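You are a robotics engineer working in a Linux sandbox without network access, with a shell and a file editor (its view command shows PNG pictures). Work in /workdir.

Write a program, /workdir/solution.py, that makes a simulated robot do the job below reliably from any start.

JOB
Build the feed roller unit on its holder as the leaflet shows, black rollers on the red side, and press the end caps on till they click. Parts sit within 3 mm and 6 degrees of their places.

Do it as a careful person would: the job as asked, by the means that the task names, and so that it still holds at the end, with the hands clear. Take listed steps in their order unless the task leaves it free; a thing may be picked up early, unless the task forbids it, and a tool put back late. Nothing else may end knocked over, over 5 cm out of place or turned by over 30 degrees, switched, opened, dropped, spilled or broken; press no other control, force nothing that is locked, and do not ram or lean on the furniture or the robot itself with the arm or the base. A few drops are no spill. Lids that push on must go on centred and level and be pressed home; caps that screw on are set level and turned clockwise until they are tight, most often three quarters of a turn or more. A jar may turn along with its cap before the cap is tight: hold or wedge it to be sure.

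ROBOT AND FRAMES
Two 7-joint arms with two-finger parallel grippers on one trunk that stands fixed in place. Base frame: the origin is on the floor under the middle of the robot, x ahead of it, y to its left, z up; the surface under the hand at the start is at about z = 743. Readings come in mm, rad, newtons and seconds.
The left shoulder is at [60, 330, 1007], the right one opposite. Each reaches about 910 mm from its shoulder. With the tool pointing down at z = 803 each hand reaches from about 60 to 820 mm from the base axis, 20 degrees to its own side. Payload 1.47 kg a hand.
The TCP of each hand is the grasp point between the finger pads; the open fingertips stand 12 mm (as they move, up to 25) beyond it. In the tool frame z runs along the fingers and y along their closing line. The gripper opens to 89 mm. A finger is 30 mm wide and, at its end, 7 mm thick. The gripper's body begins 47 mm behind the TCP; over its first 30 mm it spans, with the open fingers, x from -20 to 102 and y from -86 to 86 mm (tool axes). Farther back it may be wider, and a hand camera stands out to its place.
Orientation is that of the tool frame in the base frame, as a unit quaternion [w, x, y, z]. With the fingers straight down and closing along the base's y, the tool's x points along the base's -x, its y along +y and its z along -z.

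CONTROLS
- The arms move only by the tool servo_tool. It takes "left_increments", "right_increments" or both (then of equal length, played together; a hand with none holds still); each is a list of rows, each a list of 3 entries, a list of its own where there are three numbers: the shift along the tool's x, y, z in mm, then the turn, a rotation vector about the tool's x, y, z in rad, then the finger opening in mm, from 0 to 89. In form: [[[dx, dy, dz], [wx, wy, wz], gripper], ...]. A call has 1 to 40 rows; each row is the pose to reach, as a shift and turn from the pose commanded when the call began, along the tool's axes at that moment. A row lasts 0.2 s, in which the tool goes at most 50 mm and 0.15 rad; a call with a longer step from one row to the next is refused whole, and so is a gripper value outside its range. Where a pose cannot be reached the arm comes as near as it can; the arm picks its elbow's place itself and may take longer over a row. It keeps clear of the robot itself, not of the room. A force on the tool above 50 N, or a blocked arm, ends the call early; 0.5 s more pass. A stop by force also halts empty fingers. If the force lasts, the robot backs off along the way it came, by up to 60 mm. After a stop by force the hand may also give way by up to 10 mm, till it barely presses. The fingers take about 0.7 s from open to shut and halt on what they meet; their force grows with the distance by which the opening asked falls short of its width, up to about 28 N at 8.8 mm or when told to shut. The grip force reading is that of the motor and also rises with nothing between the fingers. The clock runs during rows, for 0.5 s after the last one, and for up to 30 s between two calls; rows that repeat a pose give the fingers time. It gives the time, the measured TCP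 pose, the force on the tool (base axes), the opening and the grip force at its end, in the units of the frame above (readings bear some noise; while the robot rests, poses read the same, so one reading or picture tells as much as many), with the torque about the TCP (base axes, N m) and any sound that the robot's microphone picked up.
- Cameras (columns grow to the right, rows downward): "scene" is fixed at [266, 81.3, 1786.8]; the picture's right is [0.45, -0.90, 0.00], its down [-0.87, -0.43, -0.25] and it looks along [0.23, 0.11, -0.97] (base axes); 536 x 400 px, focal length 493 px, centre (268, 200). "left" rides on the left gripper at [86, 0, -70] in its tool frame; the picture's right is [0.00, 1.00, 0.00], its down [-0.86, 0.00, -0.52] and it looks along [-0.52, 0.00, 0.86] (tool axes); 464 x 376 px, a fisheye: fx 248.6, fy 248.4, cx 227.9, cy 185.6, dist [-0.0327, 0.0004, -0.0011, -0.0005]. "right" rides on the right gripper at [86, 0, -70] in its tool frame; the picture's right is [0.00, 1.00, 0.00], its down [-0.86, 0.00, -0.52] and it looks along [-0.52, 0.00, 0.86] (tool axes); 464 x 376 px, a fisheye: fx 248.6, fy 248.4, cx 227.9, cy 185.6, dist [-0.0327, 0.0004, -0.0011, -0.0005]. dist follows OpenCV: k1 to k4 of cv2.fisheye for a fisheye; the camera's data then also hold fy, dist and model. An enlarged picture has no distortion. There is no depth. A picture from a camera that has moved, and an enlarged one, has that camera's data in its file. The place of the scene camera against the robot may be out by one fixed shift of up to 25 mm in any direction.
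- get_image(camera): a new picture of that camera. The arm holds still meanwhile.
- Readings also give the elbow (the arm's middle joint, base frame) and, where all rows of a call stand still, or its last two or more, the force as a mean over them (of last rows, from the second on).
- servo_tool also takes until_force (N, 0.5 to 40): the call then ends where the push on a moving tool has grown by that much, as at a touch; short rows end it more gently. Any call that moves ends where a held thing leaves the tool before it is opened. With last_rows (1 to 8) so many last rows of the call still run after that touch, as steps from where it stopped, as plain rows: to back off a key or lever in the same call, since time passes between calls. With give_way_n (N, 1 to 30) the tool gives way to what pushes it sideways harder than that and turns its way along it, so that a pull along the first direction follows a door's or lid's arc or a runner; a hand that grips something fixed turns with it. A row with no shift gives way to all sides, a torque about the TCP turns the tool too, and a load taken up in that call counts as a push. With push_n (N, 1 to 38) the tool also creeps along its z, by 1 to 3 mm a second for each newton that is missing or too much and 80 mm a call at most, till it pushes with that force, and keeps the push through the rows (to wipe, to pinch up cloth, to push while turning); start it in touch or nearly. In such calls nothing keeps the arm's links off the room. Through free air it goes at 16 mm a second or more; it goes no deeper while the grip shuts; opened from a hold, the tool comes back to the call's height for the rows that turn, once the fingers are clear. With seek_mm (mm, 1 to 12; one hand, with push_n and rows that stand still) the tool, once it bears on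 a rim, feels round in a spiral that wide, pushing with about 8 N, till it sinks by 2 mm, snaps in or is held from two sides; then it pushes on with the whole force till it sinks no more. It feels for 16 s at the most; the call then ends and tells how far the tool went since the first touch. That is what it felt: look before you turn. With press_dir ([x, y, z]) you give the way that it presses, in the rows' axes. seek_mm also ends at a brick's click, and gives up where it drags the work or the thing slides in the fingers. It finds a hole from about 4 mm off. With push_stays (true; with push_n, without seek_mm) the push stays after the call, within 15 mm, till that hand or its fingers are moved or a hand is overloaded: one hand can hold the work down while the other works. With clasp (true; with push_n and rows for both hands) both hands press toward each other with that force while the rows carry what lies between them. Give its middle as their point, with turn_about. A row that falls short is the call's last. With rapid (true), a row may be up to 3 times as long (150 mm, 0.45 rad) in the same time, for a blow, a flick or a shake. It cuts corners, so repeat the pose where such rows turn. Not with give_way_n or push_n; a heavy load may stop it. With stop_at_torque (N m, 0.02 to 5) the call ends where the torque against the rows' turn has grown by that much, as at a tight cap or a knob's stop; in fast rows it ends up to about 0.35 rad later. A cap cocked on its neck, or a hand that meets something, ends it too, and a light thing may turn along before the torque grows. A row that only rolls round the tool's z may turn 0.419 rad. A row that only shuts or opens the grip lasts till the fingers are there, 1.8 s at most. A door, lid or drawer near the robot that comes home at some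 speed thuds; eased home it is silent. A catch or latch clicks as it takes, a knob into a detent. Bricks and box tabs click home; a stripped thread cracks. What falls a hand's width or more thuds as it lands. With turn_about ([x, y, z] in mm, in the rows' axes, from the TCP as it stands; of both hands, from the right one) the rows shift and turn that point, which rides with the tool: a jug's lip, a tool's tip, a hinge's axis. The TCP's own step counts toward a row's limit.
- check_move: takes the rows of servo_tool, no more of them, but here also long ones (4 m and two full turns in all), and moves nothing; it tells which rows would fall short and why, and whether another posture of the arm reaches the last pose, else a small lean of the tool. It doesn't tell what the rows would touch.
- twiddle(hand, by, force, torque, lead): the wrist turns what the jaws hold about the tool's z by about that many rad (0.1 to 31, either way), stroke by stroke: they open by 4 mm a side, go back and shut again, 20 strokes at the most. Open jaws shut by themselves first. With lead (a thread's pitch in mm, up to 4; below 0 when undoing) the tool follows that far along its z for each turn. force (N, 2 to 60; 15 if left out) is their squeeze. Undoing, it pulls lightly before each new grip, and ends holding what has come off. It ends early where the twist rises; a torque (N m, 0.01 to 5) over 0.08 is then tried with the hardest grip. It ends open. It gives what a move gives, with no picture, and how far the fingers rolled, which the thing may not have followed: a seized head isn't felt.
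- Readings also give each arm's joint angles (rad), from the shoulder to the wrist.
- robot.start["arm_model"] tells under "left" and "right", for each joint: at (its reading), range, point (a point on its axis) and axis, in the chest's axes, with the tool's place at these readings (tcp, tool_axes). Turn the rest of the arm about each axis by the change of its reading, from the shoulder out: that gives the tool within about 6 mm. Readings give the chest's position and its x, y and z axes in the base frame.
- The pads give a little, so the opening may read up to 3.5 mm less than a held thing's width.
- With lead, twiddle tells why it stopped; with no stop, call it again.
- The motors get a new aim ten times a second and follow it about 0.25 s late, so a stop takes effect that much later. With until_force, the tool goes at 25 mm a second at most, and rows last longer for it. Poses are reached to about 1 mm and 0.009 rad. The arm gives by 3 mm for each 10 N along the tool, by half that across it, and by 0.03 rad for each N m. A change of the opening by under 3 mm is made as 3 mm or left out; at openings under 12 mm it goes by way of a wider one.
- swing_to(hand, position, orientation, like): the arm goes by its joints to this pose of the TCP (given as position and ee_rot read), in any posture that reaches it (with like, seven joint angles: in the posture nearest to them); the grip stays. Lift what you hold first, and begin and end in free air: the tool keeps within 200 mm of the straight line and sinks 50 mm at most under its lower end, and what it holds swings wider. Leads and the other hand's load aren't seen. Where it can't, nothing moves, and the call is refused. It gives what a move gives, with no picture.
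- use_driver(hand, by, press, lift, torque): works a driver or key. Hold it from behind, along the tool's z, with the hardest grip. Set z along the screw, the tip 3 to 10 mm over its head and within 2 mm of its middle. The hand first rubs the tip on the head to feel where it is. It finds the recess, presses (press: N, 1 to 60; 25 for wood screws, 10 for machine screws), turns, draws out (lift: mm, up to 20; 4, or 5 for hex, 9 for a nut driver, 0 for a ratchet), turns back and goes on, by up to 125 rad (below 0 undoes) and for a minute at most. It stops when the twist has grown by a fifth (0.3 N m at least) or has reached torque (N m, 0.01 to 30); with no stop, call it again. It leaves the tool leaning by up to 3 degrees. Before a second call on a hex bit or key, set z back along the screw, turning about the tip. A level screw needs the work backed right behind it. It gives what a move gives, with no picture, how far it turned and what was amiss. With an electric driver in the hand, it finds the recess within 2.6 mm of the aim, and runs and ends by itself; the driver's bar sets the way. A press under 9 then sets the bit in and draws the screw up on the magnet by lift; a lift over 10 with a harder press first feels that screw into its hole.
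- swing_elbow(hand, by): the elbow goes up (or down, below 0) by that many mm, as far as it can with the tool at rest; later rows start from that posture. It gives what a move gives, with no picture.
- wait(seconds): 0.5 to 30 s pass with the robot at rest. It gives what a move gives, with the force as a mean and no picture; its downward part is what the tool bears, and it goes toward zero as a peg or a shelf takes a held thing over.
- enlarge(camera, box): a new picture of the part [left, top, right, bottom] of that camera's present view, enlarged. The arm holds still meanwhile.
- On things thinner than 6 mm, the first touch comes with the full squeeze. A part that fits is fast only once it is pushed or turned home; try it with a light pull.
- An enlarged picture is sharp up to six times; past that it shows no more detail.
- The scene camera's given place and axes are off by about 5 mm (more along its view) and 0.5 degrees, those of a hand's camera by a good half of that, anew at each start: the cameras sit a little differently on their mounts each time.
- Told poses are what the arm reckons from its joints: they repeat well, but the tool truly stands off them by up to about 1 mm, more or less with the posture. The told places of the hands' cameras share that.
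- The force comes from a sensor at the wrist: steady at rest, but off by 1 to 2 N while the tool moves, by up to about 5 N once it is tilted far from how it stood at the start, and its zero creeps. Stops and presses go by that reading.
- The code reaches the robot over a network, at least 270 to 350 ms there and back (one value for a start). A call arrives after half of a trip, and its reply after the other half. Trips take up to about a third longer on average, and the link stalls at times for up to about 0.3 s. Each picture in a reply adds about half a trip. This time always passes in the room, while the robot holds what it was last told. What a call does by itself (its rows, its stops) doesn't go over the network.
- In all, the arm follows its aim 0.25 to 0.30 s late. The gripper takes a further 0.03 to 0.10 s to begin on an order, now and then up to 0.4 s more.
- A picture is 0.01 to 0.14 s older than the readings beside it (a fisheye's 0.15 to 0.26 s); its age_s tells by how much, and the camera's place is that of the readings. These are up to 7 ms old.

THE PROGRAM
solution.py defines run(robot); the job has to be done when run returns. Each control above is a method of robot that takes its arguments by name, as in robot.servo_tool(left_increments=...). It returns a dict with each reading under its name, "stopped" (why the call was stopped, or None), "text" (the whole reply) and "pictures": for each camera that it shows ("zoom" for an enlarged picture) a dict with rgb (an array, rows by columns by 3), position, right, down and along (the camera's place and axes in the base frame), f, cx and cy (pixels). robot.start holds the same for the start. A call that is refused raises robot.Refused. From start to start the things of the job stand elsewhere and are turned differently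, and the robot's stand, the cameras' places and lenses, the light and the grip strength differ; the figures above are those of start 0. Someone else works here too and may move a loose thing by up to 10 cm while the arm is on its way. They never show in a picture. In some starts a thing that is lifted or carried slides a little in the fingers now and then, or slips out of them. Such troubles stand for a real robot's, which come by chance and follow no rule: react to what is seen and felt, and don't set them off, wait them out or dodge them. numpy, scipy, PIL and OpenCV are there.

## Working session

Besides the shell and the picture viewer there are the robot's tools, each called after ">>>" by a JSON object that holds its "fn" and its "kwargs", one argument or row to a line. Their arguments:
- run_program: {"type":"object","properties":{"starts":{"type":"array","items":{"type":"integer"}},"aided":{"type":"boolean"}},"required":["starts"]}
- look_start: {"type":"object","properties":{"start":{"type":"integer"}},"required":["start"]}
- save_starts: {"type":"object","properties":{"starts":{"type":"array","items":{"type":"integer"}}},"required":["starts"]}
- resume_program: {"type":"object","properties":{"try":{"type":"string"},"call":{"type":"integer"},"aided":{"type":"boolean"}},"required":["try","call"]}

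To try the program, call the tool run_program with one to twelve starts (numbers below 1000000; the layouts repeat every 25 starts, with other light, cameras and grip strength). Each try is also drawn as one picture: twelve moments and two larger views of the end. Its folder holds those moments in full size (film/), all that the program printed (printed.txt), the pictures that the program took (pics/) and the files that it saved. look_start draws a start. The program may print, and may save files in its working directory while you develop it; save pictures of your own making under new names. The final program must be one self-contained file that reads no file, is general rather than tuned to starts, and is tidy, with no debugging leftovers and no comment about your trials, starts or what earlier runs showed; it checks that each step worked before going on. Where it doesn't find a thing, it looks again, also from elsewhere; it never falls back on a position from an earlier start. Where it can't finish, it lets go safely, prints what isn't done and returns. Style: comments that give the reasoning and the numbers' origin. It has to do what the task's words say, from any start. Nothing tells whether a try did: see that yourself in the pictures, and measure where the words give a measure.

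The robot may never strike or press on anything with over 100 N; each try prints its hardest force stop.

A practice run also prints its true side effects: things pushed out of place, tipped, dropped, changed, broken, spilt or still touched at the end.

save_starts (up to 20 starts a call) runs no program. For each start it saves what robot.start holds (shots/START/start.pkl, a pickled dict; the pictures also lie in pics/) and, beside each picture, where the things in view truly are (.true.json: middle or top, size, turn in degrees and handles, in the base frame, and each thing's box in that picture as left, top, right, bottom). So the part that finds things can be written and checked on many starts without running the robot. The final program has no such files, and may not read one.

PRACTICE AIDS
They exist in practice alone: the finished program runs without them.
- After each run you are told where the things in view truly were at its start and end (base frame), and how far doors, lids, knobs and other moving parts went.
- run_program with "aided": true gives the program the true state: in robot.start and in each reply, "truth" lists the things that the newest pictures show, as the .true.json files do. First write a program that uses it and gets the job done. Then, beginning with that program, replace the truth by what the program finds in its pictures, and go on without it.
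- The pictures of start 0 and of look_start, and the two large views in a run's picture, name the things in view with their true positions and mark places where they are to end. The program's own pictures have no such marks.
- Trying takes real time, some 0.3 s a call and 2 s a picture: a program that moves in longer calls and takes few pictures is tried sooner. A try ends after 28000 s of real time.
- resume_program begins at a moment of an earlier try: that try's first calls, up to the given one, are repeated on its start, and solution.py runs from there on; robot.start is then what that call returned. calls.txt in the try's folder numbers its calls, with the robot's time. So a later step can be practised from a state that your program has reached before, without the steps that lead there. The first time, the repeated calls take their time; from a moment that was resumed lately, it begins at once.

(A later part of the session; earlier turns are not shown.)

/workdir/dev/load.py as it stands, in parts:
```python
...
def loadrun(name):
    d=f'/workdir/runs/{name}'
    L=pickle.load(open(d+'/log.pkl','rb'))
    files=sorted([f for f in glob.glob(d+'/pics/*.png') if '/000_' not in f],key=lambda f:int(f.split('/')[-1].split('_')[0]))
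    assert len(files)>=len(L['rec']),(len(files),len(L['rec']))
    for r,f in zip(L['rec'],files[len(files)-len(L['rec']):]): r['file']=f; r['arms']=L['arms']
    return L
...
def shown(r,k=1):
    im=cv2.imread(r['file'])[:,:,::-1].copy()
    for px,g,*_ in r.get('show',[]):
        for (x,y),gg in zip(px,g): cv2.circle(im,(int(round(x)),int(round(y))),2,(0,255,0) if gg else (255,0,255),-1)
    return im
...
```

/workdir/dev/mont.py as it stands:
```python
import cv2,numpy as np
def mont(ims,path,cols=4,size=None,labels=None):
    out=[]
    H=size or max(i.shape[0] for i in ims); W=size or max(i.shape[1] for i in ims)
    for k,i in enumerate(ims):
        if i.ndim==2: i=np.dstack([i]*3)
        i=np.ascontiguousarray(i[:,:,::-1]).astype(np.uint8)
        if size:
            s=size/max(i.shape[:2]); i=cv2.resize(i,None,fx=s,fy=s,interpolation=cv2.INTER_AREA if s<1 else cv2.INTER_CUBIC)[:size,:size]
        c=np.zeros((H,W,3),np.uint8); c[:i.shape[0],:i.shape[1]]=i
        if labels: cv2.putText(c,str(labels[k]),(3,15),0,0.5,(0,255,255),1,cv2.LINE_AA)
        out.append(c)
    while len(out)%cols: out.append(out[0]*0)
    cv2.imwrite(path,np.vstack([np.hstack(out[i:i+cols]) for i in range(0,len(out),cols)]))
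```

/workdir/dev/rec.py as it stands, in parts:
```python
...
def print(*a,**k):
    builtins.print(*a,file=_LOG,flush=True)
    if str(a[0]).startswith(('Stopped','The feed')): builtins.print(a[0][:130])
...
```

>>> {"fn": "run_program", "kwargs": {
  "starts": [2,3,6,15,19,22,23,24],
  "aided": true
}}

```text
start 2: the program ran to its end; ended at 392 s after 213 calls; force stops 0; side effects: none; picture: runs/011_start2/film.png
truly, at the start (base frame, mm): roller shaft middle [811.0, 18.0, 820.0], turned -97.0 degrees; black pillar middle [805.0, -29.0, 796.0], turned -97.0 degrees; bearing plate middle [521.0, -49.0, 740.0], turned -22.0 degrees; short steel spacer middle [711.0, 65.0, 739.0], turned -66.0 degrees; black rubber roller middle [586.0, 93.0, 745.0], turned 92.0 degrees; short steel spacer middle [465.0, -124.0, 739.0], turned 141.0 degrees; black rubber roller middle [651.0, 174.0, 745.0], turned -178.0 degrees; long brass spacer middle [557.0, 42.0, 743.0], turned -36.0 degrees; yellow drive gear middle [650.0, 64.0, 740.0], turned -76.0 degrees; roller shaft middle [712.0, -265.0, 820.0], turned -70.0 degrees; black pillar middle [696.0, -219.0, 796.0], turned -70.0 degrees; bearing plate middle [537.0, -172.0, 740.0], turned 56.0 degrees; short steel spacer middle [747.0, -412.0, 739.0], turned 7.0 degrees; white pinch roller middle [435.0, -265.0, 745.0], turned -91.0 degrees; short steel spacer middle [730.0, -8.0, 739.0], turned -16.0 degrees; white pinch roller middle [599.0, -282.0, 745.0], turned 92.0 degrees
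truly, at the end (base frame, mm): roller shaft middle [811.0, 18.0, 820.0], turned -97.0 degrees; black pillar middle [805.0, -29.0, 796.0], turned -97.0 degrees; bearing plate middle [521.0, -49.0, 740.0], turned -22.0 degrees; short steel spacer middle [711.0, 65.0, 739.0], turned -66.0 degrees; black rubber roller middle [586.0, 93.0, 745.0], turned 92.0 degrees; short steel spacer middle [465.0, -124.0, 739.0], turned 141.0 degrees; black rubber roller middle [651.0, 174.0, 745.0], turned -178.0 degrees; long brass spacer middle [557.0, 42.0, 743.0], turned -36.0 degrees; yellow drive gear middle [650.0, 64.0, 740.0], turned -76.0 degrees; roller shaft middle [681.0, -75.0, 814.0], turned 4.0 degrees; black pillar middle [696.0, -219.0, 796.0], turned -70.0 degrees; bearing plate middle [537.0, -172.0, 740.0], turned 56.0 degrees; short steel spacer middle [747.0, -412.0, 739.0], turned 7.0 degrees; white pinch roller middle [435.0, -265.0, 745.0], turned -91.0 degrees; short steel spacer middle [726.0, 22.0, 739.0], turned -16.0 degrees; white pinch roller middle [599.0, -282.0, 745.0], turned 92.0 degrees
Stopped: no shaft is to be seen. Not done: step 2: shaft on the plain side; step 3: bearing plate; step 4: short steel spacer on t

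start 3: the program ran to its end; ended at 1086 s after 544 calls; force stops 0; side effects: none; picture: runs/011_start3/film.png
truly, at the start (base frame, mm): roller shaft middle [609.0, 364.0, 827.0], turned -47.0 degrees; black pillar middle [642.0, 329.0, 803.0], turned -47.0 degrees; bearing plate middle [505.0, 205.0, 747.0], turned -133.0 degrees; short steel spacer middle [789.0, -33.0, 746.0], turned 33.0 degrees; black rubber roller middle [672.0, 123.0, 752.0], turned -22.0 degrees; short steel spacer middle [765.0, 218.0, 746.0], turned -160.0 degrees; black rubber roller middle [651.0, 189.0, 752.0], turned 17.0 degrees; long brass spacer middle [546.0, 78.0, 750.0], turned 81.0 degrees; yellow drive gear middle [529.0, 448.0, 747.0], turned -42.0 degrees; roller shaft middle [679.0, -112.0, 827.0], turned -80.0 degrees; black pillar middle [671.0, -65.0, 803.0], turned -80.0 degrees; bearing plate middle [463.0, 30.0, 747.0], turned -111.0 degrees; short steel spacer middle [713.0, -3.0, 746.0], turned -83.0 degrees; white pinch roller middle [681.0, -183.0, 752.0], turned 31.0 degrees; short steel spacer middle [365.0, 146.0, 746.0], turned 97.0 degrees; white pinch roller middle [593.0, -223.0, 752.0], turned 15.0 degrees
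truly, at the end (base frame, mm): roller shaft middle [595.0, 118.0, 821.0], turned -47.0 degrees; black pillar middle [590.0, 152.0, 820.0], turned -122.0 degrees; bearing plate middle [598.0, 99.0, 773.0], turned 99.0 degrees; short steel spacer middle [595.0, 118.0, 855.0], turned 3.0 degrees; black rubber roller middle [595.0, 118.0, 839.0], turned -83.0 degrees; short steel spacer middle [602.0, 79.0, 855.0], turned -159.0 degrees; black rubber roller middle [595.0, 118.0, 799.0], turned -89.0 degrees; long brass spacer middle [595.0, 118.0, 819.0], turned 34.0 degrees; yellow drive gear middle [595.0, 118.0, 879.0], turned -88.0 degrees; roller shaft middle [602.0, 79.0, 821.0], turned -94.0 degrees; black pillar middle [607.0, 45.0, 820.0], turned -5.0 degrees; bearing plate middle [598.0, 99.0, 867.0], turned -81.0 degrees; short steel spacer middle [602.0, 79.0, 784.0], turned -56.0 degrees; white pinch roller middle [602.0, 79.0, 839.0], turned 47.0 degrees; short steel spacer middle [595.0, 118.0, 784.0], turned 87.0 degrees; white pinch roller middle [602.0, 79.0, 799.0], turned 61.0 degrees
The feed roller unit is built, and both end caps clicked.

start 6: the program ran to its end; ended at 1251 s after 666 calls; force stops 0; side effects: none; picture: runs/011_start6/film.png
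truly, at the start (base frame, mm): roller shaft middle [700.0, 377.0, 819.0], turned -80.0 degrees; black pillar middle [708.0, 329.0, 795.0], turned -80.0 degrees; bearing plate middle [486.0, 194.0, 739.0], turned 3.0 degrees; short steel spacer middle [612.0, -74.0, 738.0], turned 93.0 degrees; black rubber roller middle [764.0, 442.0, 744.0], turned 68.0 degrees; short steel spacer middle [761.0, 120.0, 738.0], turned 100.0 degrees; black rubber roller middle [579.0, 370.0, 744.0], turned 5.0 degrees; long brass spacer middle [635.0, 441.0, 742.0], turned -34.0 degrees; yellow drive gear middle [746.0, 200.0, 739.0], turned -52.0 degrees; roller shaft middle [745.0, -55.0, 819.0], turned -72.0 degrees; black pillar middle [730.0, -9.0, 795.0], turned -72.0 degrees; bearing plate middle [482.0, 31.0, 739.0], turned -107.0 degrees; short steel spacer middle [606.0, -164.0, 738.0], turned 159.0 degrees; white pinch roller middle [692.0, 138.0, 744.0], turned 19.0 degrees; short steel spacer middle [533.0, -50.0, 738.0], turned -145.0 degrees; white pinch roller middle [843.0, -77.0, 744.0], turned -59.0 degrees
truly, at the end (base frame, mm): roller shaft middle [622.0, 157.0, 813.0], turned -43.0 degrees; black pillar middle [614.0, 190.0, 812.0], turned -155.0 degrees; bearing plate middle [627.0, 138.0, 860.0], turned -77.0 degrees; black rubber roller middle [622.0, 157.0, 832.0], turned 23.0 degrees; short steel spacer middle [622.0, 157.0, 848.0], turned 85.0 degrees; black rubber roller middle [622.0, 157.0, 792.0], turned -52.0 degrees; long brass spacer middle [622.0, 157.0, 812.0], turned -62.0 degrees; yellow drive gear middle [622.0, 157.0, 872.0], turned -68.0 degrees; roller shaft middle [631.0, 118.0, 813.0], turned -61.0 degrees; black pillar middle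 [639.0, 85.0, 812.0], turned -117.0 degrees; bearing plate middle [627.0, 138.0, 765.0], turned -77.0 degrees; short steel spacer middle [631.0, 118.0, 848.0], turned 155.0 degrees; white pinch roller middle [631.0, 118.0, 792.0], turned -38.0 degrees; white pinch roller middle [631.0, 118.0, 832.0], turned 17.0 degrees; long brass spacer middle [631.0, 118.0, 812.0], turned 128.0 degrees; blue thumb wheel middle [631.0, 118.0, 872.0], turned 9.0 degrees
The feed roller unit is built, and both end caps clicked.

start 15: the program ran to its end; ended at 1129 s after 585 calls; force stops 0; side effects: none; picture: runs/011_start15/film.png
truly, at the start (base frame, mm): roller shaft middle [731.0, 176.0, 833.0], turned -110.0 degrees; black pillar middle [714.0, 131.0, 809.0], turned -110.0 degrees; bearing plate middle [483.0, 154.0, 752.0], turned -105.0 degrees; short steel spacer middle [729.0, 29.0, 751.0], turned 82.0 degrees; black rubber roller middle [608.0, 35.0, 757.0], turned -35.0 degrees; short steel spacer middle [725.0, 262.0, 751.0], turned -37.0 degrees; black rubber roller middle [599.0, 188.0, 757.0], turned -163.0 degrees; long brass spacer middle [740.0, -129.0, 755.0], turned -19.0 degrees; yellow drive gear middle [514.0, 276.0, 752.0], turned 117.0 degrees; roller shaft middle [753.0, -276.0, 833.0], turned -94.0 degrees; black pillar middle [757.0, -229.0, 809.0], turned -94.0 degrees; bearing plate middle [468.0, -201.0, 752.0], turned 87.0 degrees; short steel spacer middle [790.0, -72.0, 751.0], turned 171.0 degrees; white pinch roller middle [648.0, -218.0, 757.0], turned -71.0 degrees; short steel spacer middle [522.0, -287.0, 751.0], turned -143.0 degrees; white pinch roller middle [609.0, -100.0, 757.0], turned 66.0 degrees
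truly, at the end (base frame, mm): roller shaft middle [670.0, -67.0, 827.0], turned -82.0 degrees; black pillar middle [673.0, 7.0, 826.0], turned 175.0 degrees; bearing plate middle [671.0, -47.0, 873.0], turned -93.0 degrees; black rubber roller middle [672.0, -27.0, 845.0], turned 40.0 degrees; short steel spacer middle [672.0, -27.0, 861.0], turned -38.0 degrees; black rubber roller middle [672.0, -27.0, 805.0], turned 168.0 degrees; long brass spacer middle [670.0, -67.0, 825.0], turned 29.0 degrees; yellow drive gear middle [672.0, -27.0, 885.0], turned 71.0 degrees; roller shaft middle [672.0, -27.0, 827.0], turned -59.0 degrees; black pillar middle [669.0, -101.0, 826.0], turned -19.0 degrees; bearing plate middle [671.0, -47.0, 778.0], turned 87.0 degrees; short steel spacer middle [670.0, -67.0, 861.0], turned 154.0 degrees; white pinch roller middle [670.0, -67.0, 805.0], turned -55.0 degrees; short steel spacer middle [672.0, -27.0, 789.0], turned -102.0 degrees; white pinch roller middle [670.0, -67.0, 845.0], turned 141.0 degrees; long brass spacer middle [672.0, -27.0, 825.0], turned -23.0 degrees
The feed roller unit is built, and both end caps clicked.

start 19: the program ran to its end; ended at 1054 s after 552 calls; force stops 0; side effects: none; picture: runs/011_start19/film.png
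truly, at the start (base frame, mm): roller shaft middle [763.0, -44.0, 828.0], turned -120.0 degrees; black pillar middle [739.0, -86.0, 804.0], turned -120.0 degrees; bearing plate middle [575.0, 78.0, 748.0], turned -25.0 degrees; short steel spacer middle [588.0, -307.0, 747.0], turned 98.0 degrees; black rubber roller middle [625.0, -106.0, 753.0], turned 173.0 degrees; short steel spacer middle [582.0, -379.0, 747.0], turned -112.0 degrees; black rubber roller middle [785.0, -231.0, 753.0], turned 127.0 degrees; long brass spacer middle [491.0, -128.0, 751.0], turned 161.0 degrees; yellow drive gear middle [506.0, -200.0, 748.0], turned -177.0 degrees; roller shaft middle [695.0, -474.0, 828.0], turned -90.0 degrees; black pillar middle [695.0, -426.0, 804.0], turned -90.0 degrees; bearing plate middle [552.0, -577.0, 748.0], turned -89.0 degrees; short steel spacer middle [460.0, -504.0, 747.0], turned -17.0 degrees; white pinch roller middle [497.0, -281.0, 753.0], turned 25.0 degrees; short steel spacer middle [681.0, -58.0, 747.0], turned 171.0 degrees; white pinch roller middle [691.0, -555.0, 753.0], turned 92.0 degrees
truly, at the end (base frame, mm): roller shaft middle [641.0, -295.0, 822.0], turned -116.0 degrees; black pillar middle [635.0, -328.0, 821.0], turned -60.0 degrees; bearing plate middle [645.0, -275.0, 868.0], turned 79.0 degrees; short steel spacer middle [641.0, -295.0, 785.0], turned 164.0 degrees; black rubber roller middle [649.0, -255.0, 801.0], turned 175.0 degrees; short steel spacer middle [649.0, -255.0, 857.0], turned 53.0 degrees; black rubber roller middle [649.0, -255.0, 841.0], turned 67.0 degrees; long brass spacer middle [641.0, -295.0, 821.0], turned 134.0 degrees; yellow drive gear middle [649.0, -256.0, 880.0], turned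 -161.0 degrees; roller shaft middle [649.0, -255.0, 822.0], turned -20.0 degrees; black pillar middle [655.0, -222.0, 821.0], turned -15.0 degrees; bearing plate middle [645.0, -275.0, 774.0], turned 79.0 degrees; short steel spacer middle [649.0, -255.0, 785.0], turned 61.0 degrees; white pinch roller middle [641.0, -295.0, 801.0], turned 44.0 degrees; short steel spacer middle [641.0, -295.0, 857.0], turned -99.0 degrees; white pinch roller middle [641.0, -295.0, 841.0], turned -118.0 degrees
The feed roller unit is built, and both end caps clicked.

start 22: the program ran to its end; ended at 915 s after 463 calls; force stops 0; side effects: none; picture: runs/011_start22/film.png
truly, at the start (base frame, mm): roller shaft middle [674.0, 161.0, 820.0], turned -79.0 degrees; black pillar middle [683.0, 114.0, 796.0], turned -79.0 degrees; bearing plate middle [539.0, 91.0, 740.0], turned -156.0 degrees; short steel spacer middle [733.0, -24.0, 739.0], turned 93.0 degrees; black rubber roller middle [562.0, 206.0, 745.0], turned -157.0 degrees; short steel spacer middle [567.0, -78.0, 739.0], turned 64.0 degrees; black rubber roller middle [771.0, 192.0, 745.0], turned 144.0 degrees; long brass spacer middle [697.0, -9.0, 743.0], turned 19.0 degrees; yellow drive gear middle [481.0, 213.0, 740.0], turned -130.0 degrees; roller shaft middle [664.0, -288.0, 820.0], turned -85.0 degrees; black pillar middle [660.0, -240.0, 796.0], turned -85.0 degrees; bearing plate middle [408.0, 258.0, 740.0], turned 93.0 degrees; short steel spacer middle [435.0, -185.0, 739.0], turned -174.0 degrees; white pinch roller middle [548.0, -322.0, 745.0], turned 56.0 degrees; short steel spacer middle [477.0, -244.0, 739.0], turned 143.0 degrees; white pinch roller middle [506.0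, -168.0, 745.0], turned -94.0 degrees
truly, at the end (base frame, mm): roller shaft middle [622.0, -1.0, 814.0], turned -60.0 degrees; black pillar middle [683.0, 114.0, 796.0], turned -79.0 degrees; bearing plate middle [620.0, -21.0, 766.0], turned -96.0 degrees; short steel spacer middle [622.0, -1.0, 849.0], turned 108.0 degrees; black rubber roller middle [622.0, -1.0, 793.0], turned 156.0 degrees; short steel spacer middle [567.0, -78.0, 739.0], turned 64.0 degrees; black rubber roller middle [622.0, -1.0, 833.0], turned 99.0 degrees; long brass spacer middle [618.0, -41.0, 813.0], turned 63.0 degrees; yellow drive gear middle [481.0, 213.0, 740.0], turned -130.0 degrees; roller shaft middle [618.0, -41.0, 814.0], turned 25.0 degrees; black pillar middle [660.0, -240.0, 796.0], turned -85.0 degrees; bearing plate middle [408.0, 258.0, 740.0], turned 93.0 degrees; short steel spacer middle [622.0, -1.0, 777.0], turned -134.0 degrees; white pinch roller middle [618.0, -41.0, 793.0], turned 116.0 degrees; short steel spacer middle [618.0, -41.0, 777.0], turned -173.0 degrees; white pinch roller middle [618.0, -41.0, 833.0], turned -64.0 degrees
Stopped: it failed again and again. Not done: step 8: short steel spacer on the plain side; step 9: pillar on the red side; step 9

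start 23: the program ran to its end; ended at 1102 s after 561 calls; force stops 0; side effects: none; picture: runs/011_start23/film.png
truly, at the start (base frame, mm): roller shaft middle [577.0, 315.0, 826.0], turned -74.0 degrees; black pillar middle [590.0, 269.0, 802.0], turned -74.0 degrees; bearing plate middle [547.0, 188.0, 746.0], turned -162.0 degrees; short steel spacer middle [698.0, 30.0, 745.0], turned 103.0 degrees; black rubber roller middle [720.0, 199.0, 751.0], turned 32.0 degrees; short steel spacer middle [379.0, 196.0, 745.0], turned 14.0 degrees; black rubber roller middle [410.0, 146.0, 751.0], turned -15.0 degrees; long brass spacer middle [739.0, -6.0, 749.0], turned 15.0 degrees; yellow drive gear middle [435.0, 249.0, 746.0], turned 53.0 degrees; roller shaft middle [778.0, -114.0, 826.0], turned -90.0 degrees; black pillar middle [778.0, -66.0, 802.0], turned -90.0 degrees; bearing plate middle [573.0, -16.0, 746.0], turned 98.0 degrees; short steel spacer middle [669.0, 127.0, 745.0], turned -68.0 degrees; white pinch roller middle [684.0, -160.0, 751.0], turned 94.0 degrees; short steel spacer middle [534.0, -127.0, 745.0], turned -117.0 degrees; white pinch roller middle [654.0, -345.0, 751.0], turned 91.0 degrees
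truly, at the end (base frame, mm): roller shaft middle [616.0, 79.0, 820.0], turned -44.0 degrees; black pillar middle [610.0, 112.0, 819.0], turned -149.0 degrees; bearing plate middle [620.0, 59.0, 772.0], turned 101.0 degrees; short steel spacer middle [624.0, 40.0, 854.0], turned -137.0 degrees; black rubber roller middle [616.0, 79.0, 838.0], turned 16.0 degrees; short steel spacer middle [616.0, 79.0, 782.0], turned 41.0 degrees; black rubber roller middle [616.0, 79.0, 798.0], turned -19.0 degrees; long brass spacer middle [624.0, 40.0, 818.0], turned 106.0 degrees; yellow drive gear middle [617.0, 79.0, 878.0], turned 38.0 degrees; roller shaft middle [624.0, 40.0, 820.0], turned -63.0 degrees; black pillar middle [630.0, 6.0, 819.0], turned -15.0 degrees; bearing plate middle [620.0, 59.0, 866.0], turned 101.0 degrees; short steel spacer middle [624.0, 40.0, 783.0], turned -71.0 degrees; white pinch roller middle [624.0, 40.0, 838.0], turned 169.0 degrees; short steel spacer middle [616.0, 79.0, 854.0], turned -104.0 degrees; white pinch roller middle [624.0, 40.0, 798.0], turned 153.0 degrees
The feed roller unit is built, and both end caps clicked.

start 24: the program ran to its end; ended at 794 s after 404 calls; force stops 0; side effects: fr long1 on the floor; picture: runs/011_start24/film.png
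truly, at the start (base frame, mm): roller shaft middle [646.0, 254.0, 820.0], turned -80.0 degrees; black pillar middle [655.0, 207.0, 797.0], turned -80.0 degrees; bearing plate middle [566.0, 37.0, 740.0], turned 88.0 degrees; short steel spacer middle [458.0, -31.0, 739.0], turned 4.0 degrees; black rubber roller middle [627.0, 89.0, 745.0], turned 75.0 degrees; short steel spacer middle [793.0, -30.0, 739.0], turned -26.0 degrees; black rubber roller middle [515.0, 300.0, 745.0], turned -62.0 degrees; long brass spacer middle [709.0, 132.0, 743.0], turned -122.0 degrees; yellow drive gear middle [552.0, 204.0, 740.0], turned 30.0 degrees; roller shaft middle [678.0, -168.0, 820.0], turned -63.0 degrees; black pillar middle [656.0, -125.0, 797.0], turned -63.0 degrees; bearing plate middle [553.0, -119.0, 740.0], turned -80.0 degrees; short steel spacer middle [766.0, -177.0, 739.0], turned -129.0 degrees; white pinch roller middle [664.0, -301.0, 745.0], turned 32.0 degrees; short steel spacer middle [738.0, 3.0, 739.0], turned -46.0 degrees; white pinch roller middle [772.0, -106.0, 745.0], turned -14.0 degrees
truly, at the end (base frame, mm): roller shaft middle [686.0, 19.0, 814.0], turned -52.0 degrees; black pillar middle [655.0, 207.0, 797.0], turned -80.0 degrees; bearing plate middle [688.0, -1.0, 766.0], turned 96.0 degrees; black rubber roller middle [627.0, 89.0, 745.0], turned 75.0 degrees; black rubber roller middle [686.0, 19.0, 793.0], turned -92.0 degrees; yellow drive gear middle [552.0, 204.0, 740.0], turned 30.0 degrees; roller shaft middle [690.0, -21.0, 815.0], turned 13.0 degrees; black pillar middle [656.0, -125.0, 797.0], turned -63.0 degrees; bearing plate middle [553.0, -119.0, 740.0], turned -80.0 degrees; short steel spacer middle [766.0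, -177.0, 739.0], turned -129.0 degrees; white pinch roller middle [690.0, -21.0, 793.0], turned 76.0 degrees; short steel spacer middle [567.0, 7.0, 739.0], turned -16.0 degrees; white pinch roller middle [772.0, -106.0, 745.0], turned -14.0 degrees; long brass spacer middle [686.0, 18.0, 813.0], turned 165.0 degrees; blue thumb wheel middle [542.0, -365.0, 740.0], turned 161.0 degrees; red end cap middle [456.0, 98.0, 742.0], turned -76.0 degrees
Stopped: no long brass spacer is to be seen. Not done: step 6: long brass spacer on the plain side; step 7: black roller on the re
```

```bash
cd /workdir
cat > dev/brief.sh <<'E'
#!/bin/sh
# short view of unusual events
for r in "$@"; do echo "== $r"; grep -v '^    \.\|^  \|^SEAT\|^UNWIND\|^SURVEY' /workdir/runs/$r/log.txt | cut -c1-150 | sed 's/  */ /g' | awk '/^ROD/{printf "%s:%s ",$2,$NF;next} /^CAL/{printf "cal%s:%s ",$3,$NF;next} {print}'; done
E
chmod +x dev/brief.sh; dev/brief.sh $(cd runs; ls -d 011*); for r in 2 22; do grep SURVEY runs/011_start$r/log.txt | head -1 | sed "s/\.0//g; s/[][(),']//g"; done
```

```text
== 011_start15
cal6:0.22 cal6:0.22 shaft:0.76 pillar:0.65 shaft:0.41 shaft:0.23 RELAY short steel spacer left [-9.35 0. 28.21] [732.85 28.83 775.89 6.5 0.12] [456.8 -0.49 775.89 5.71 0.12] 6.1
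RELAY blue wheel right [-4.05 0. 30.51] [733.2 -32.96 777.33 6.24 0.24] [511.14 37.49 777.33 7.02 0.24] 3.9
step 2: shaft on the plain side: the shaft is not where it was; trying again
shaft:0.12 pillar:0.69 pillar:0.72 shaft:0.78 The feed roller unit is built, and both end caps clicked.
== 011_start19
cal6:0.22 cal6:0.19 shaft:0.82 pillar:0.74 pillar:0.78 shaft:0.78 RELAY short steel spacer right [12. 0. 27.5] [ 576.38 -305.13 769.86 6.09 0. ] [454.31 -62.13 769.86 6.87 0. ] 4.3
step 4: short steel spacer on the plain side: the short steel spacer is not where it was; trying again
The feed roller unit is built, and both end caps clicked.
== 011_start2
cal6:0.17 cal6:0.19 pillar:0.18 pillar:0.23 shaft:0.84 pillar:0.73 RELAY short steel spacer right [-12.69 0. 28.15] [732.62 -2.89 763.8 7.26 0.24] [473.55 63.67 763.8 7. 0.24] 6.6
making room: the short steel spacer is not where it was
shaft:0.08 pillar:0.72 pillar:0.17 pillar:0.28 pillar:0.06 pillar:0.72 pillar:0.18 pillar:0.24 pillar:0.07 pillar:0.7 pillar:0.17 pillar:0.26 Stopped: no shaft is to be seen. Not done: step 2: shaft on the plain side; step 3: bearing plate; step 4: short steel spacer on the red side; step 4:
== 011_start22
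cal6:0.14 cal6:0.15 pillar:0.87 shaft:0.92 pillar:0.28 shaft:0.43 RELAY short steel spacer right [12. 0. 27.5] [554.99 -76.94 761.5 6.18 0. ] [431.51 -10.98 761.5 6.97 0. ] 5.4
making room: the short steel spacer is not where it was
RELAY end cap right [ 6. 0. 27.5] [556.39 -15.23 761.51 6.18 0. ] [436.16 -7.18 761.51 6.97 0. ] 2.8
step 2: shaft on the red side: the shaft is not where it was; trying again
pillar:0.84 pillar:0.08 shaft:0.82 pillar:0.81 RELAY short steel spacer right [12. 0. 27.5] [555.09 -76.72 761.5 6.18 0. ] [497.25 42.68 761.5 6.97 0. ] 5.6
step 8: short steel spacer on the plain side: the short steel spacer is not where it was; trying again
RELAY short steel spacer right [12. 0. 27.5] [555.01 -76.88 761.5 6.18 0. ] [495.23 22.78 761.5 6.97 0. ] 5.5
step 8: short steel spacer on the plain side: the short steel spacer is not where it was; trying again
RELAY short steel spacer right [12. 0. 27.5] [555.06 -76.75 761.5 6.18 0. ] [495.23 22.78 761.5 6.97 0. ] 5.6
step 8: short steel spacer on the plain side: the short steel spacer is not where it was; trying again
RELAY short steel spacer right [12. 0. 27.5] [555.1 -76.95 761.5 6.18 0. ] [495.23 22.78 761.5 6.97 0. ] 5.6
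step 8: short steel spacer on the plain side: the short steel spacer is not where it was; trying again
RELAY short steel spacer right [12. 0. 27.5] [554.92 -76.63 761.5 6.18 0. ] [495.23 22.78 761.5 6.97 0. ] 5.4
step 8: short steel spacer on the plain side: the short steel spacer is not where it was; trying again
RELAY short steel spacer right [12. 0. 27.5] [555.03 -76.86 761.5 6.18 0. ] [495.23 22.78 761.5 6.97 0. ] 5.5
step 8: short steel spacer on the plain side: the short steel spacer is not where it was; trying again
Stopped: it failed again and again. Not done: step 8: short steel spacer on the plain side; step 9: pillar on the red side; step 9: pillar on the plai
== 011_start23
cal6:0.17 cal6:0.2 shaft:0.81 pillar:0.8 pillar:0.84 shaft:0.85 RELAY short steel spacer left [ 0. 0. 27.5] [669.68 126.83 767.26 6.47 0. ] [415.18 -40.29 767.26 5.42 0. ] 2.6
RELAY bearing plate right [40. 0. 27.78] [578.5 -56.22 767.54 1.71 0. ] [ 468.05 -213.51 767.54 1.76 0. ] 3.5
The feed roller unit is built, and both end caps clicked.
== 011_start24
cal6:0.18 cal6:0.14 shaft:0.83 pillar:0.82 pillar:0.79 shaft:0.87 RELAY bearing plate left [ 0. 0. 27.78] [566.24 36.65 762.1 4.67 0. ] [440.5 276.51 762.1 4.81 0. ] 1.1
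RELAY short steel spacer right [-12.02 0. 29.41] [790.29 -32.31 765.94 6.64 0.49] [500.37 39.51 765.94 6.9 0.49] 4.4
RELAY short steel spacer right [-12.69 0. 28.15] [743.35 3.67 764.71 6.38 0.24] [570.97 10.39 764.71 6.9 0.24] 14.4
step 6: long brass spacer on the plain side: the left hand was stopped on its way (stopped in row 8 (left hand): the held thing left the tool; the com
LOST long brass spacer [693.8 113.1 953.8]
Stopped: no long brass spacer is to be seen. Not done: step 6: long brass spacer on the plain side; step 7: black roller on the red side; step 7: whit
== 011_start3
cal6:0.17 cal6:0.21 pillar:0.84 shaft:0.93 shaft:0.81 pillar:0.74 RELAY long brass spacer left [ 9. 0. 31.] [536.73 75.56 771.22 6.45 0. ] [374.06 67.23 771.22 5.66 0. ] 3.0
The feed roller unit is built, and both end caps clicked.
== 011_start6
cal6:0.18 cal6:0.16 pillar:0.88 shaft:0.81 shaft:0.34 pillar:0.31 RELAY white roller left [ 0. 0. 30.83] [691.92 138.04 763.61 6.52 0. ] [ 483.09 -122.93 763.61 5.47 0. ] 2.2
pillar:0.88 shaft:0.16 shaft:0.4 pillar:0.28 step 3: bearing plate: the left hand was stopped on its way (stopped in row 5 (left hand): the held thing left the tool; the commanded pose is now the
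LOST bearing plate [483.2 194.1 914.1]
shaft:0.14 shaft:0.09 shaft:0.15 pillar:0.26 shaft:0.12 shaft:0.1 shaft:0.11 pillar:0.33 shaft:0.14 shaft:0.08 pillar:0.08 pillar:0.68 The feed roller unit is built, and both end caps clicked.
SURVEY long br 556 43 0.77 black r 650 175 0.74 black r 586 94 0.75 end cap 518 106 0.83 short s 730 -7 0.83 short s 710 66 0.68 yellow  649 66 0.62 rack 808 4 0.98 rack 704 -241 0.92 bearing 537 -170 0.88 end cap 614 -60 0.7 white r 598 -281 0.64 bearing 520 -48 0.98 long br 452 -196 0.77 short s 464 -123 0.66 white r 433 -264 0.64 blue wh 501 -263 0.59 rack 899 -363 0.78 short s 747 -411 0.72
SURVEY bearing 538 91 0.88 end cap 608 283 0.84 black r 562 205 0.72 yellow  480 212 0.42 bearing 408 257 0.67 black r 771 191 0.73 rack 680 130 0.95 short s 607 98 0.54 short s 733 -24 0.78 long br 697 -9 0.79 long br 552 -185 0.81 end cap 563 -16 0.81 short s 567 -78 0.75 white r 507 -169 0.67 blue wh 509 -106 0.62 short s 436 -186 0.75 white r 548 -322 0.68 short s 478 -245 0.72 rack 649 -265 0.77
```

```bash
cd /workdir && grep -h -o 'stopped[^:]*:.*\|heard.*' runs/011*/log.txt | sed 's/row [0-9]*//; s/(.*hand)//' | sort | uniq -c; grep -B14 -A3 LOST runs/011_start24/log.txt | sed 's/ q \[[^]]*\]//; s/  */ /g' | cut -c1-200
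```

```text
     10 heard: snap
      1 heard: thud, thud
      5 stopped in  : the force on the tool changed by as much as was asked; the 
      7 stopped in  : the force on the tool changed by as much as was asked; the c
      1 stopped in  : the held thing left the tool; the commanded pose is now the 
      1 stopped in  : the held thing left the tool; the commanded pose is now the  heard: thud
      2 stopped on its way : the held thing left the tool; the commanded pose is now the measured one); trying again
 . 304 servo l 13 {} [538.8 91.8 946.4] F [0.5 0. 0.6] w 88.8 0.2 
 seated [-0.28 0.01 0.29] 0.63
SEAT step 6: long brass spacer on the plain side left [702.99 128.04 769.04 6.9 0.37] [683.46 -23.63 839.04 6.64 0.37] 4.0 4.7 t 633.5
 . 306 servo l 22 {} [703.8 128. 905.9] F [0.7 0. 0.8] w 36.8 0.1 
 look [708.12 131.5 734.32] [-0.31 -0.41 0. ] 0.91
 . 308 servo l 7 {} [701.9 127.4 806.1] F [0.6 0. 0.9] w 36.8 0.0 
 look [707.91 131.39 734.32] [-0.22 -0.12 0. ] 0.97
 . 310 servo l 1 {} [703. 126.7 800.9] F [0.5 0.1 0.4] w 36.8 0.0 
 . 311 servo l 9 {'until_force': 5.0} [702.2 127.7 769.1] F [0.6 0.3 0.4] w 36.8 0.0 
 . 312 servo l 2 {} [702.2 127.7 769.1] F [0.8 0.1 0.6] w 14.8 28.0 
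 . 313 servo l 2 {} [702.3 127.7 781.2] F [0.7 0.1 0.3] w 14.8 27.7 
 . 314 servo l 13 {} [693.8 113.1 953.8] F [0.8 0.1 0.6] w 0.0 22.3 stopped in row 8 (left hand): the held thing left the tool; the commanded pose is now the heard: thud
step 6: long brass spacer on the plain side: the left hand was stopped on its way (stopped in row 8 (left hand): the held thing left the tool; the commanded pose is now the measured one); trying again
 . 315 servo l 2 {} [693.8 112.8 953.7] F [ 0.8 -0.2 0.6] w 36.8 0.1 heard: thud, thud
LOST long brass spacer [693.8 113.1 953.8]
 . 317 servo l 14 {} [ 631. 135.5 1026.2] F [0.7 0. 0.8] w 88.8 0.1 
 . 323 servo l 4 {} [ 631.1 135.6 1026.2] F [0.1 0.1 0.7] w 88.8 0.1 
 . 329 servo l 10 {} [ 464.6 284.1 1025.4] F [ 0.5 -0.1 0.5] w 88.8 0.1 
```

```bash
cd /workdir && cat > dev/stats.py <<'E'
import sys,re,glob,numpy as np,collections
np.set_printoptions(precision=2,suppress=True,linewidth=200)
S=collections.defaultdict(list)
for d in sorted(sum([glob.glob('/workdir/runs/'+a+'*') for a in sys.argv[1:]],[])):
    kind=''
    for l in open(d+'/log.txt'):
        m=re.match(r'(SEAT step \d+:|RELAY) (.*?) (on the|left|right)',l)
        if m: kind=m.group(2)[:10]
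        w=l.split()
        if l.startswith('  ') and w[0] in('look','held','holder','tip','put','seated','press'):
            v=[float(x) for x in re.findall(r'-?\d+\.?\d*',l)]
            S[w[0],kind if w[0] in('held','seated','look') else ''].append(v)
            odd={'held':lambda:max(map(abs,v[:3]))>2.2 or abs(v[3])>2.5 or v[4]<0.6,'tip':lambda:max(map(abs,v[:2]))>2 or v[3]<0.6,'put':lambda:abs(v[0]-v[1])>(4 if 'cap' in kind else 2),'seated':lambda:abs(v[2])>(4.5 if 'cap' in kind else 2.5) or v[3]<0.47,'press':lambda:v[0]>30 or v[-1]!=1,'look':lambda:0.2<v[-1]<0.5 or (v[-1]>0.3 and max(map(abs,v[3:5]))>3),'holder':lambda:v[3]>0.35 and max(map(abs,v[:3]))>1.3}[w[0]]()
            if odd: print(d.split('_')[-1],kind,re.sub(' +',' ',l.strip()))
if '-q' not in sys.argv:
  for k in sorted(S):
    a=np.array(S[k])
    if k[0]=='look': a=a[a[:,-1]>0.35][:,-1:]
    if k[0]=='put': a=a[:,:1]-a[:,1:]
    print(*k,len(a),re.sub(' +',' ',f'{a.min(0)} {a.max(0)}'))
E
python3 dev/stats.py 011; cd dev; python3 -c "
from load import *
A=[r for r in loadrun('011_start22')['rec'] if r['tag'].startswith('pick short')][:3]+[r for r in loadrun('011_start2')['rec'] if r['tag']=='rod'][:1]+[r for r in loadrun('011_start6')['rec'] if r['tag']=='lost']+[r for r in loadrun('011_start24')['rec'] if r['tag']=='lost']
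mont([shown(r) for r in A],'/workdir/tmp/a.png',6,310)"
```

```text
start15  look [727.14 27.58 746.76] [-0.74 -3.42 0. ] 0.63
start15 short stee look [736.64 -33.12 746.76] [-0.44 -3. 0. ] 0.38
start15 yellow gea held [-0.21 -0.02 -0.66] -3.0 0.78
start19 short stee look [ 590.25 -307.87 742.36] [ 0.75 -0.33 0. ] 0.4
start22 short stee look [567.5 -77.81 734.01] [0.57 0.34 0. ] 0.43
start22 short stee look [567.9 -77.69 734.01] [0.4 0.12 0. ] 0.25
start22 short stee tip [2.58 0.55 0. ] 0.88
start22 short stee look [567.49 -77.74 734.01] [0.46 0.19 0. ] 0.43
start22 short stee look [568.11 -77.85 734.01] [ 0.62 -0.11 0. ] 0.23
start22 short stee look [567.6 -77.97 734.01] [0.65 0.11 0. ] 0.45
start22 short stee look [568.02 -77.88 734.01] [0.42 0.09 0. ] 0.25
start22 short stee look [567.3 -77.95 734.01] [0.31 0.01 0. ] 0.43
start22 short stee look [568.07 -77.76 734.01] [0.77 0.19 0. ] 0.23
start22 short stee look [567.71 -77.96 734.01] [0.67 0.2 0. ] 0.43
start22 short stee look [567.89 -77.75 734.01] [0.18 0.21 0. ] 0.26
start22 short stee look [567.32 -77.83 734.01] [0.47 0. 0. ] 0.42
start22 short stee look [567.58 -77.76 734.01] [0.26 0.08 0. ] 0.25
start22 short stee look [567.56 -77.61 734.01] [0.6 0.47 0. ] 0.43
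start22 short stee look [567.91 -77.81 734.01] [ 0.34 -0.21 0. ] 0.25
start6 shaft put left 2.5 planned 0
start6 short stee seated [1.7 0.04 3.3 ] 0.54
held bearing pl 14 [-0.71 -0.51 -0.97 -0.5 0.76] [1.63 0.24 1.26 0.4 0.95]
held black roll 13 [-0.71 -0.54 -0.66 -0.6 0.78] [0.83 0.47 0.94 0.6 0.86]
held blue wheel 6 [-0.96 -0.39 -1.55 -1.4 0.84] [ 0.62 0.21 -0.08 -0.2 1. ]
held end cap 11 [-0.56 -0.74 -0.95 -0.9 0.81] [0.92 0.42 1.02 0.3 0.93]
held long brass 14 [-1.12 -0.46 -1.8 -0.3 0.82] [0.94 0.44 1. 1.1 0.94]
held pillar 10 [-1.21 -0.21 -0.14 -0.4 0.82] [ 1.25 0.8 0.13 -0. 1. ]
held shaft 15 [-0.66 -0.78 -0.11 -0.8 0.89] [2.01 0.37 0.08 0. 1. ]
held short stee 30 [-1.84 -0.83 -1.99 -0.4 0.84] [0.89 1.48 1.51 1.2 0.95]
held white roll 14 [-0.94 -0.45 -1.22 -0.5 0.73] [0.62 1.3 1.47 0.5 0.91]
held yellow gea 6 [-1.24 -0.41 -1.43 -3. 0.78] [-0.07 0.12 0.06 1.7 0.97]
holder  121 [-0.6 -0.42 -0.97 0.27] [0.73 0.75 0.75 0.94]
look  8 [0.63] [0.85]
look bearing pl 31 [0.76] [0.92]
look black roll 26 [0.71] [0.86]
look blue wheel 12 [0.78] [1.]
look end cap 22 [0.81] [1.]
look long brass 30 [0.84] [1.]
look pillar 20 [0.69] [0.89]
look shaft 30 [0.81] [0.97]
look short stee 79 [0.38] [0.97]
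look white roll 28 [0.65] [0.96]
look yellow gea 10 [0.81] [1.]
press  10 [14. -0.12 -0.73 0.04 1. ] [27.7 0.71 0.49 1.2 1. ]
put  121 [-1.3] [2.6]
seated bearing pl 12 [-0.48 -0.02 -1.82 0.66] [1.42 0.02 0.89 0.81]
seated black roll 13 [-0.87 -0.04 -1.37 0.61] [2.5 0.03 1.2 0.71]
seated blue wheel 5 [-0.55 0. -0.4 0.66] [1.72 0.01 0.89 0.77]
seated end cap 10 [-0.77 -0.02 0.36 0.87] [1.84 0.02 3.27 0.96]
seated long brass 13 [-0.55 -0.04 -1.74 0.55] [1.78 0.02 0.77 0.64]
seated pillar 10 [-0.76 -0.01 -2.42 0.63] [1.05 0.02 0.8 0.85]
seated shaft 15 [-1.06 -0.04 -0.95 0.83] [1.59 0.02 1.2 0.96]
seated short stee 25 [-1.59 -0.04 -2.17 0.48] [1.81 0.04 3.3 0.68]
seated white roll 13 [-0.48 -0.02 -2.01 0.64] [1.79 0.02 1.24 0.75]
seated yellow gea 5 [-0.65 -0. -1.05 0.77] [0.08 0.01 0.55 0.84]
tip  108 [-0.61 -1.2 0. 0.77] [2.58 1.73 0. 0.99]
```

View /workdir/tmp/a.png

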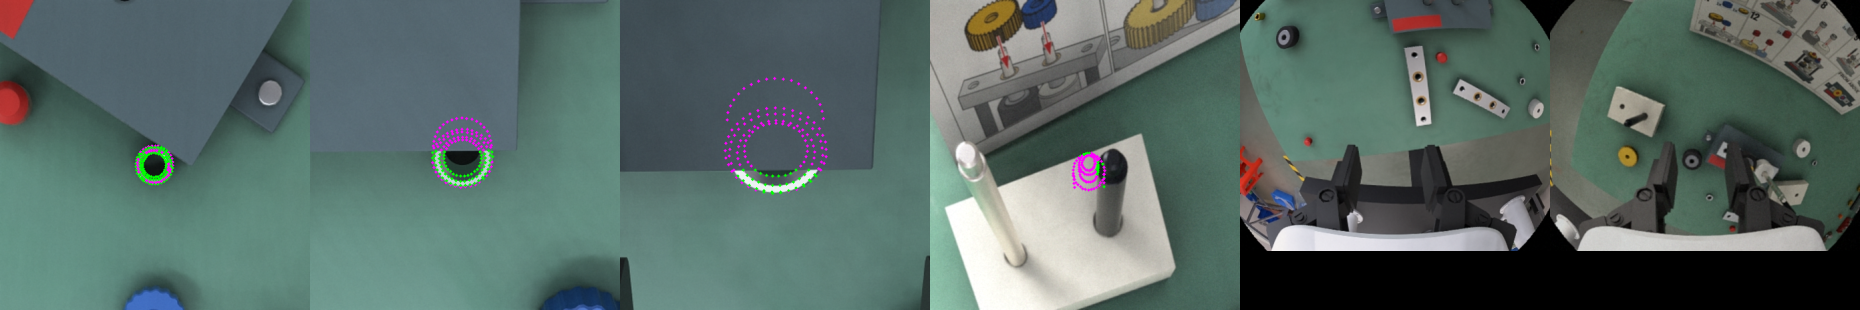

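```bash
cd /workdir && cat build.sh && wc -l src/*.py 2>/dev/null || wc -l *.py; ls; ls dev runs
```

```text
#!/bin/sh
# with extra files: dev build; without: final build (lines ending in "# dev" are dropped)
cd /workdir
if [ $# -gt 0 ]; then cat src/*.py "$@" > solution.py; else cat src/*.py | grep -v '# dev$' > solution.py; fi
python3 -m py_compile solution.py; rm -rf __pycache__; date
   12 src/a_head.py
  258 src/b_vision.py
  228 src/c_arm.py
  168 src/d_parts.py
  148 src/e_find.py
  239 src/f_plan.py
  142 src/g_look.py
  327 src/h_job.py
 1522 total
build.sh
dev
pics
runs
shots
solution.py
src
start0
tmp
dev:
brief.sh
layouts.py
lib0.py
load.py
m1.py
m2.py
mk_scenes.py
mkres.py
mont.py
p1.py
p2.py
p3.py
p4.py
p5.py
rec.py
res.py
scenes.pkl
stats.py
t_cal.py
t_det.py
t_held.py
t_plan.py
t_plan2.py

runs:
003_start2
004_start0
005_start17
006_start17
007_start19
007_start2
007_start21
007_start4
008_start0
009_start0
009_start9
010_start9
011_start15
011_start19
011_start2
011_start22
011_start23
011_start24
011_start3
011_start6
```

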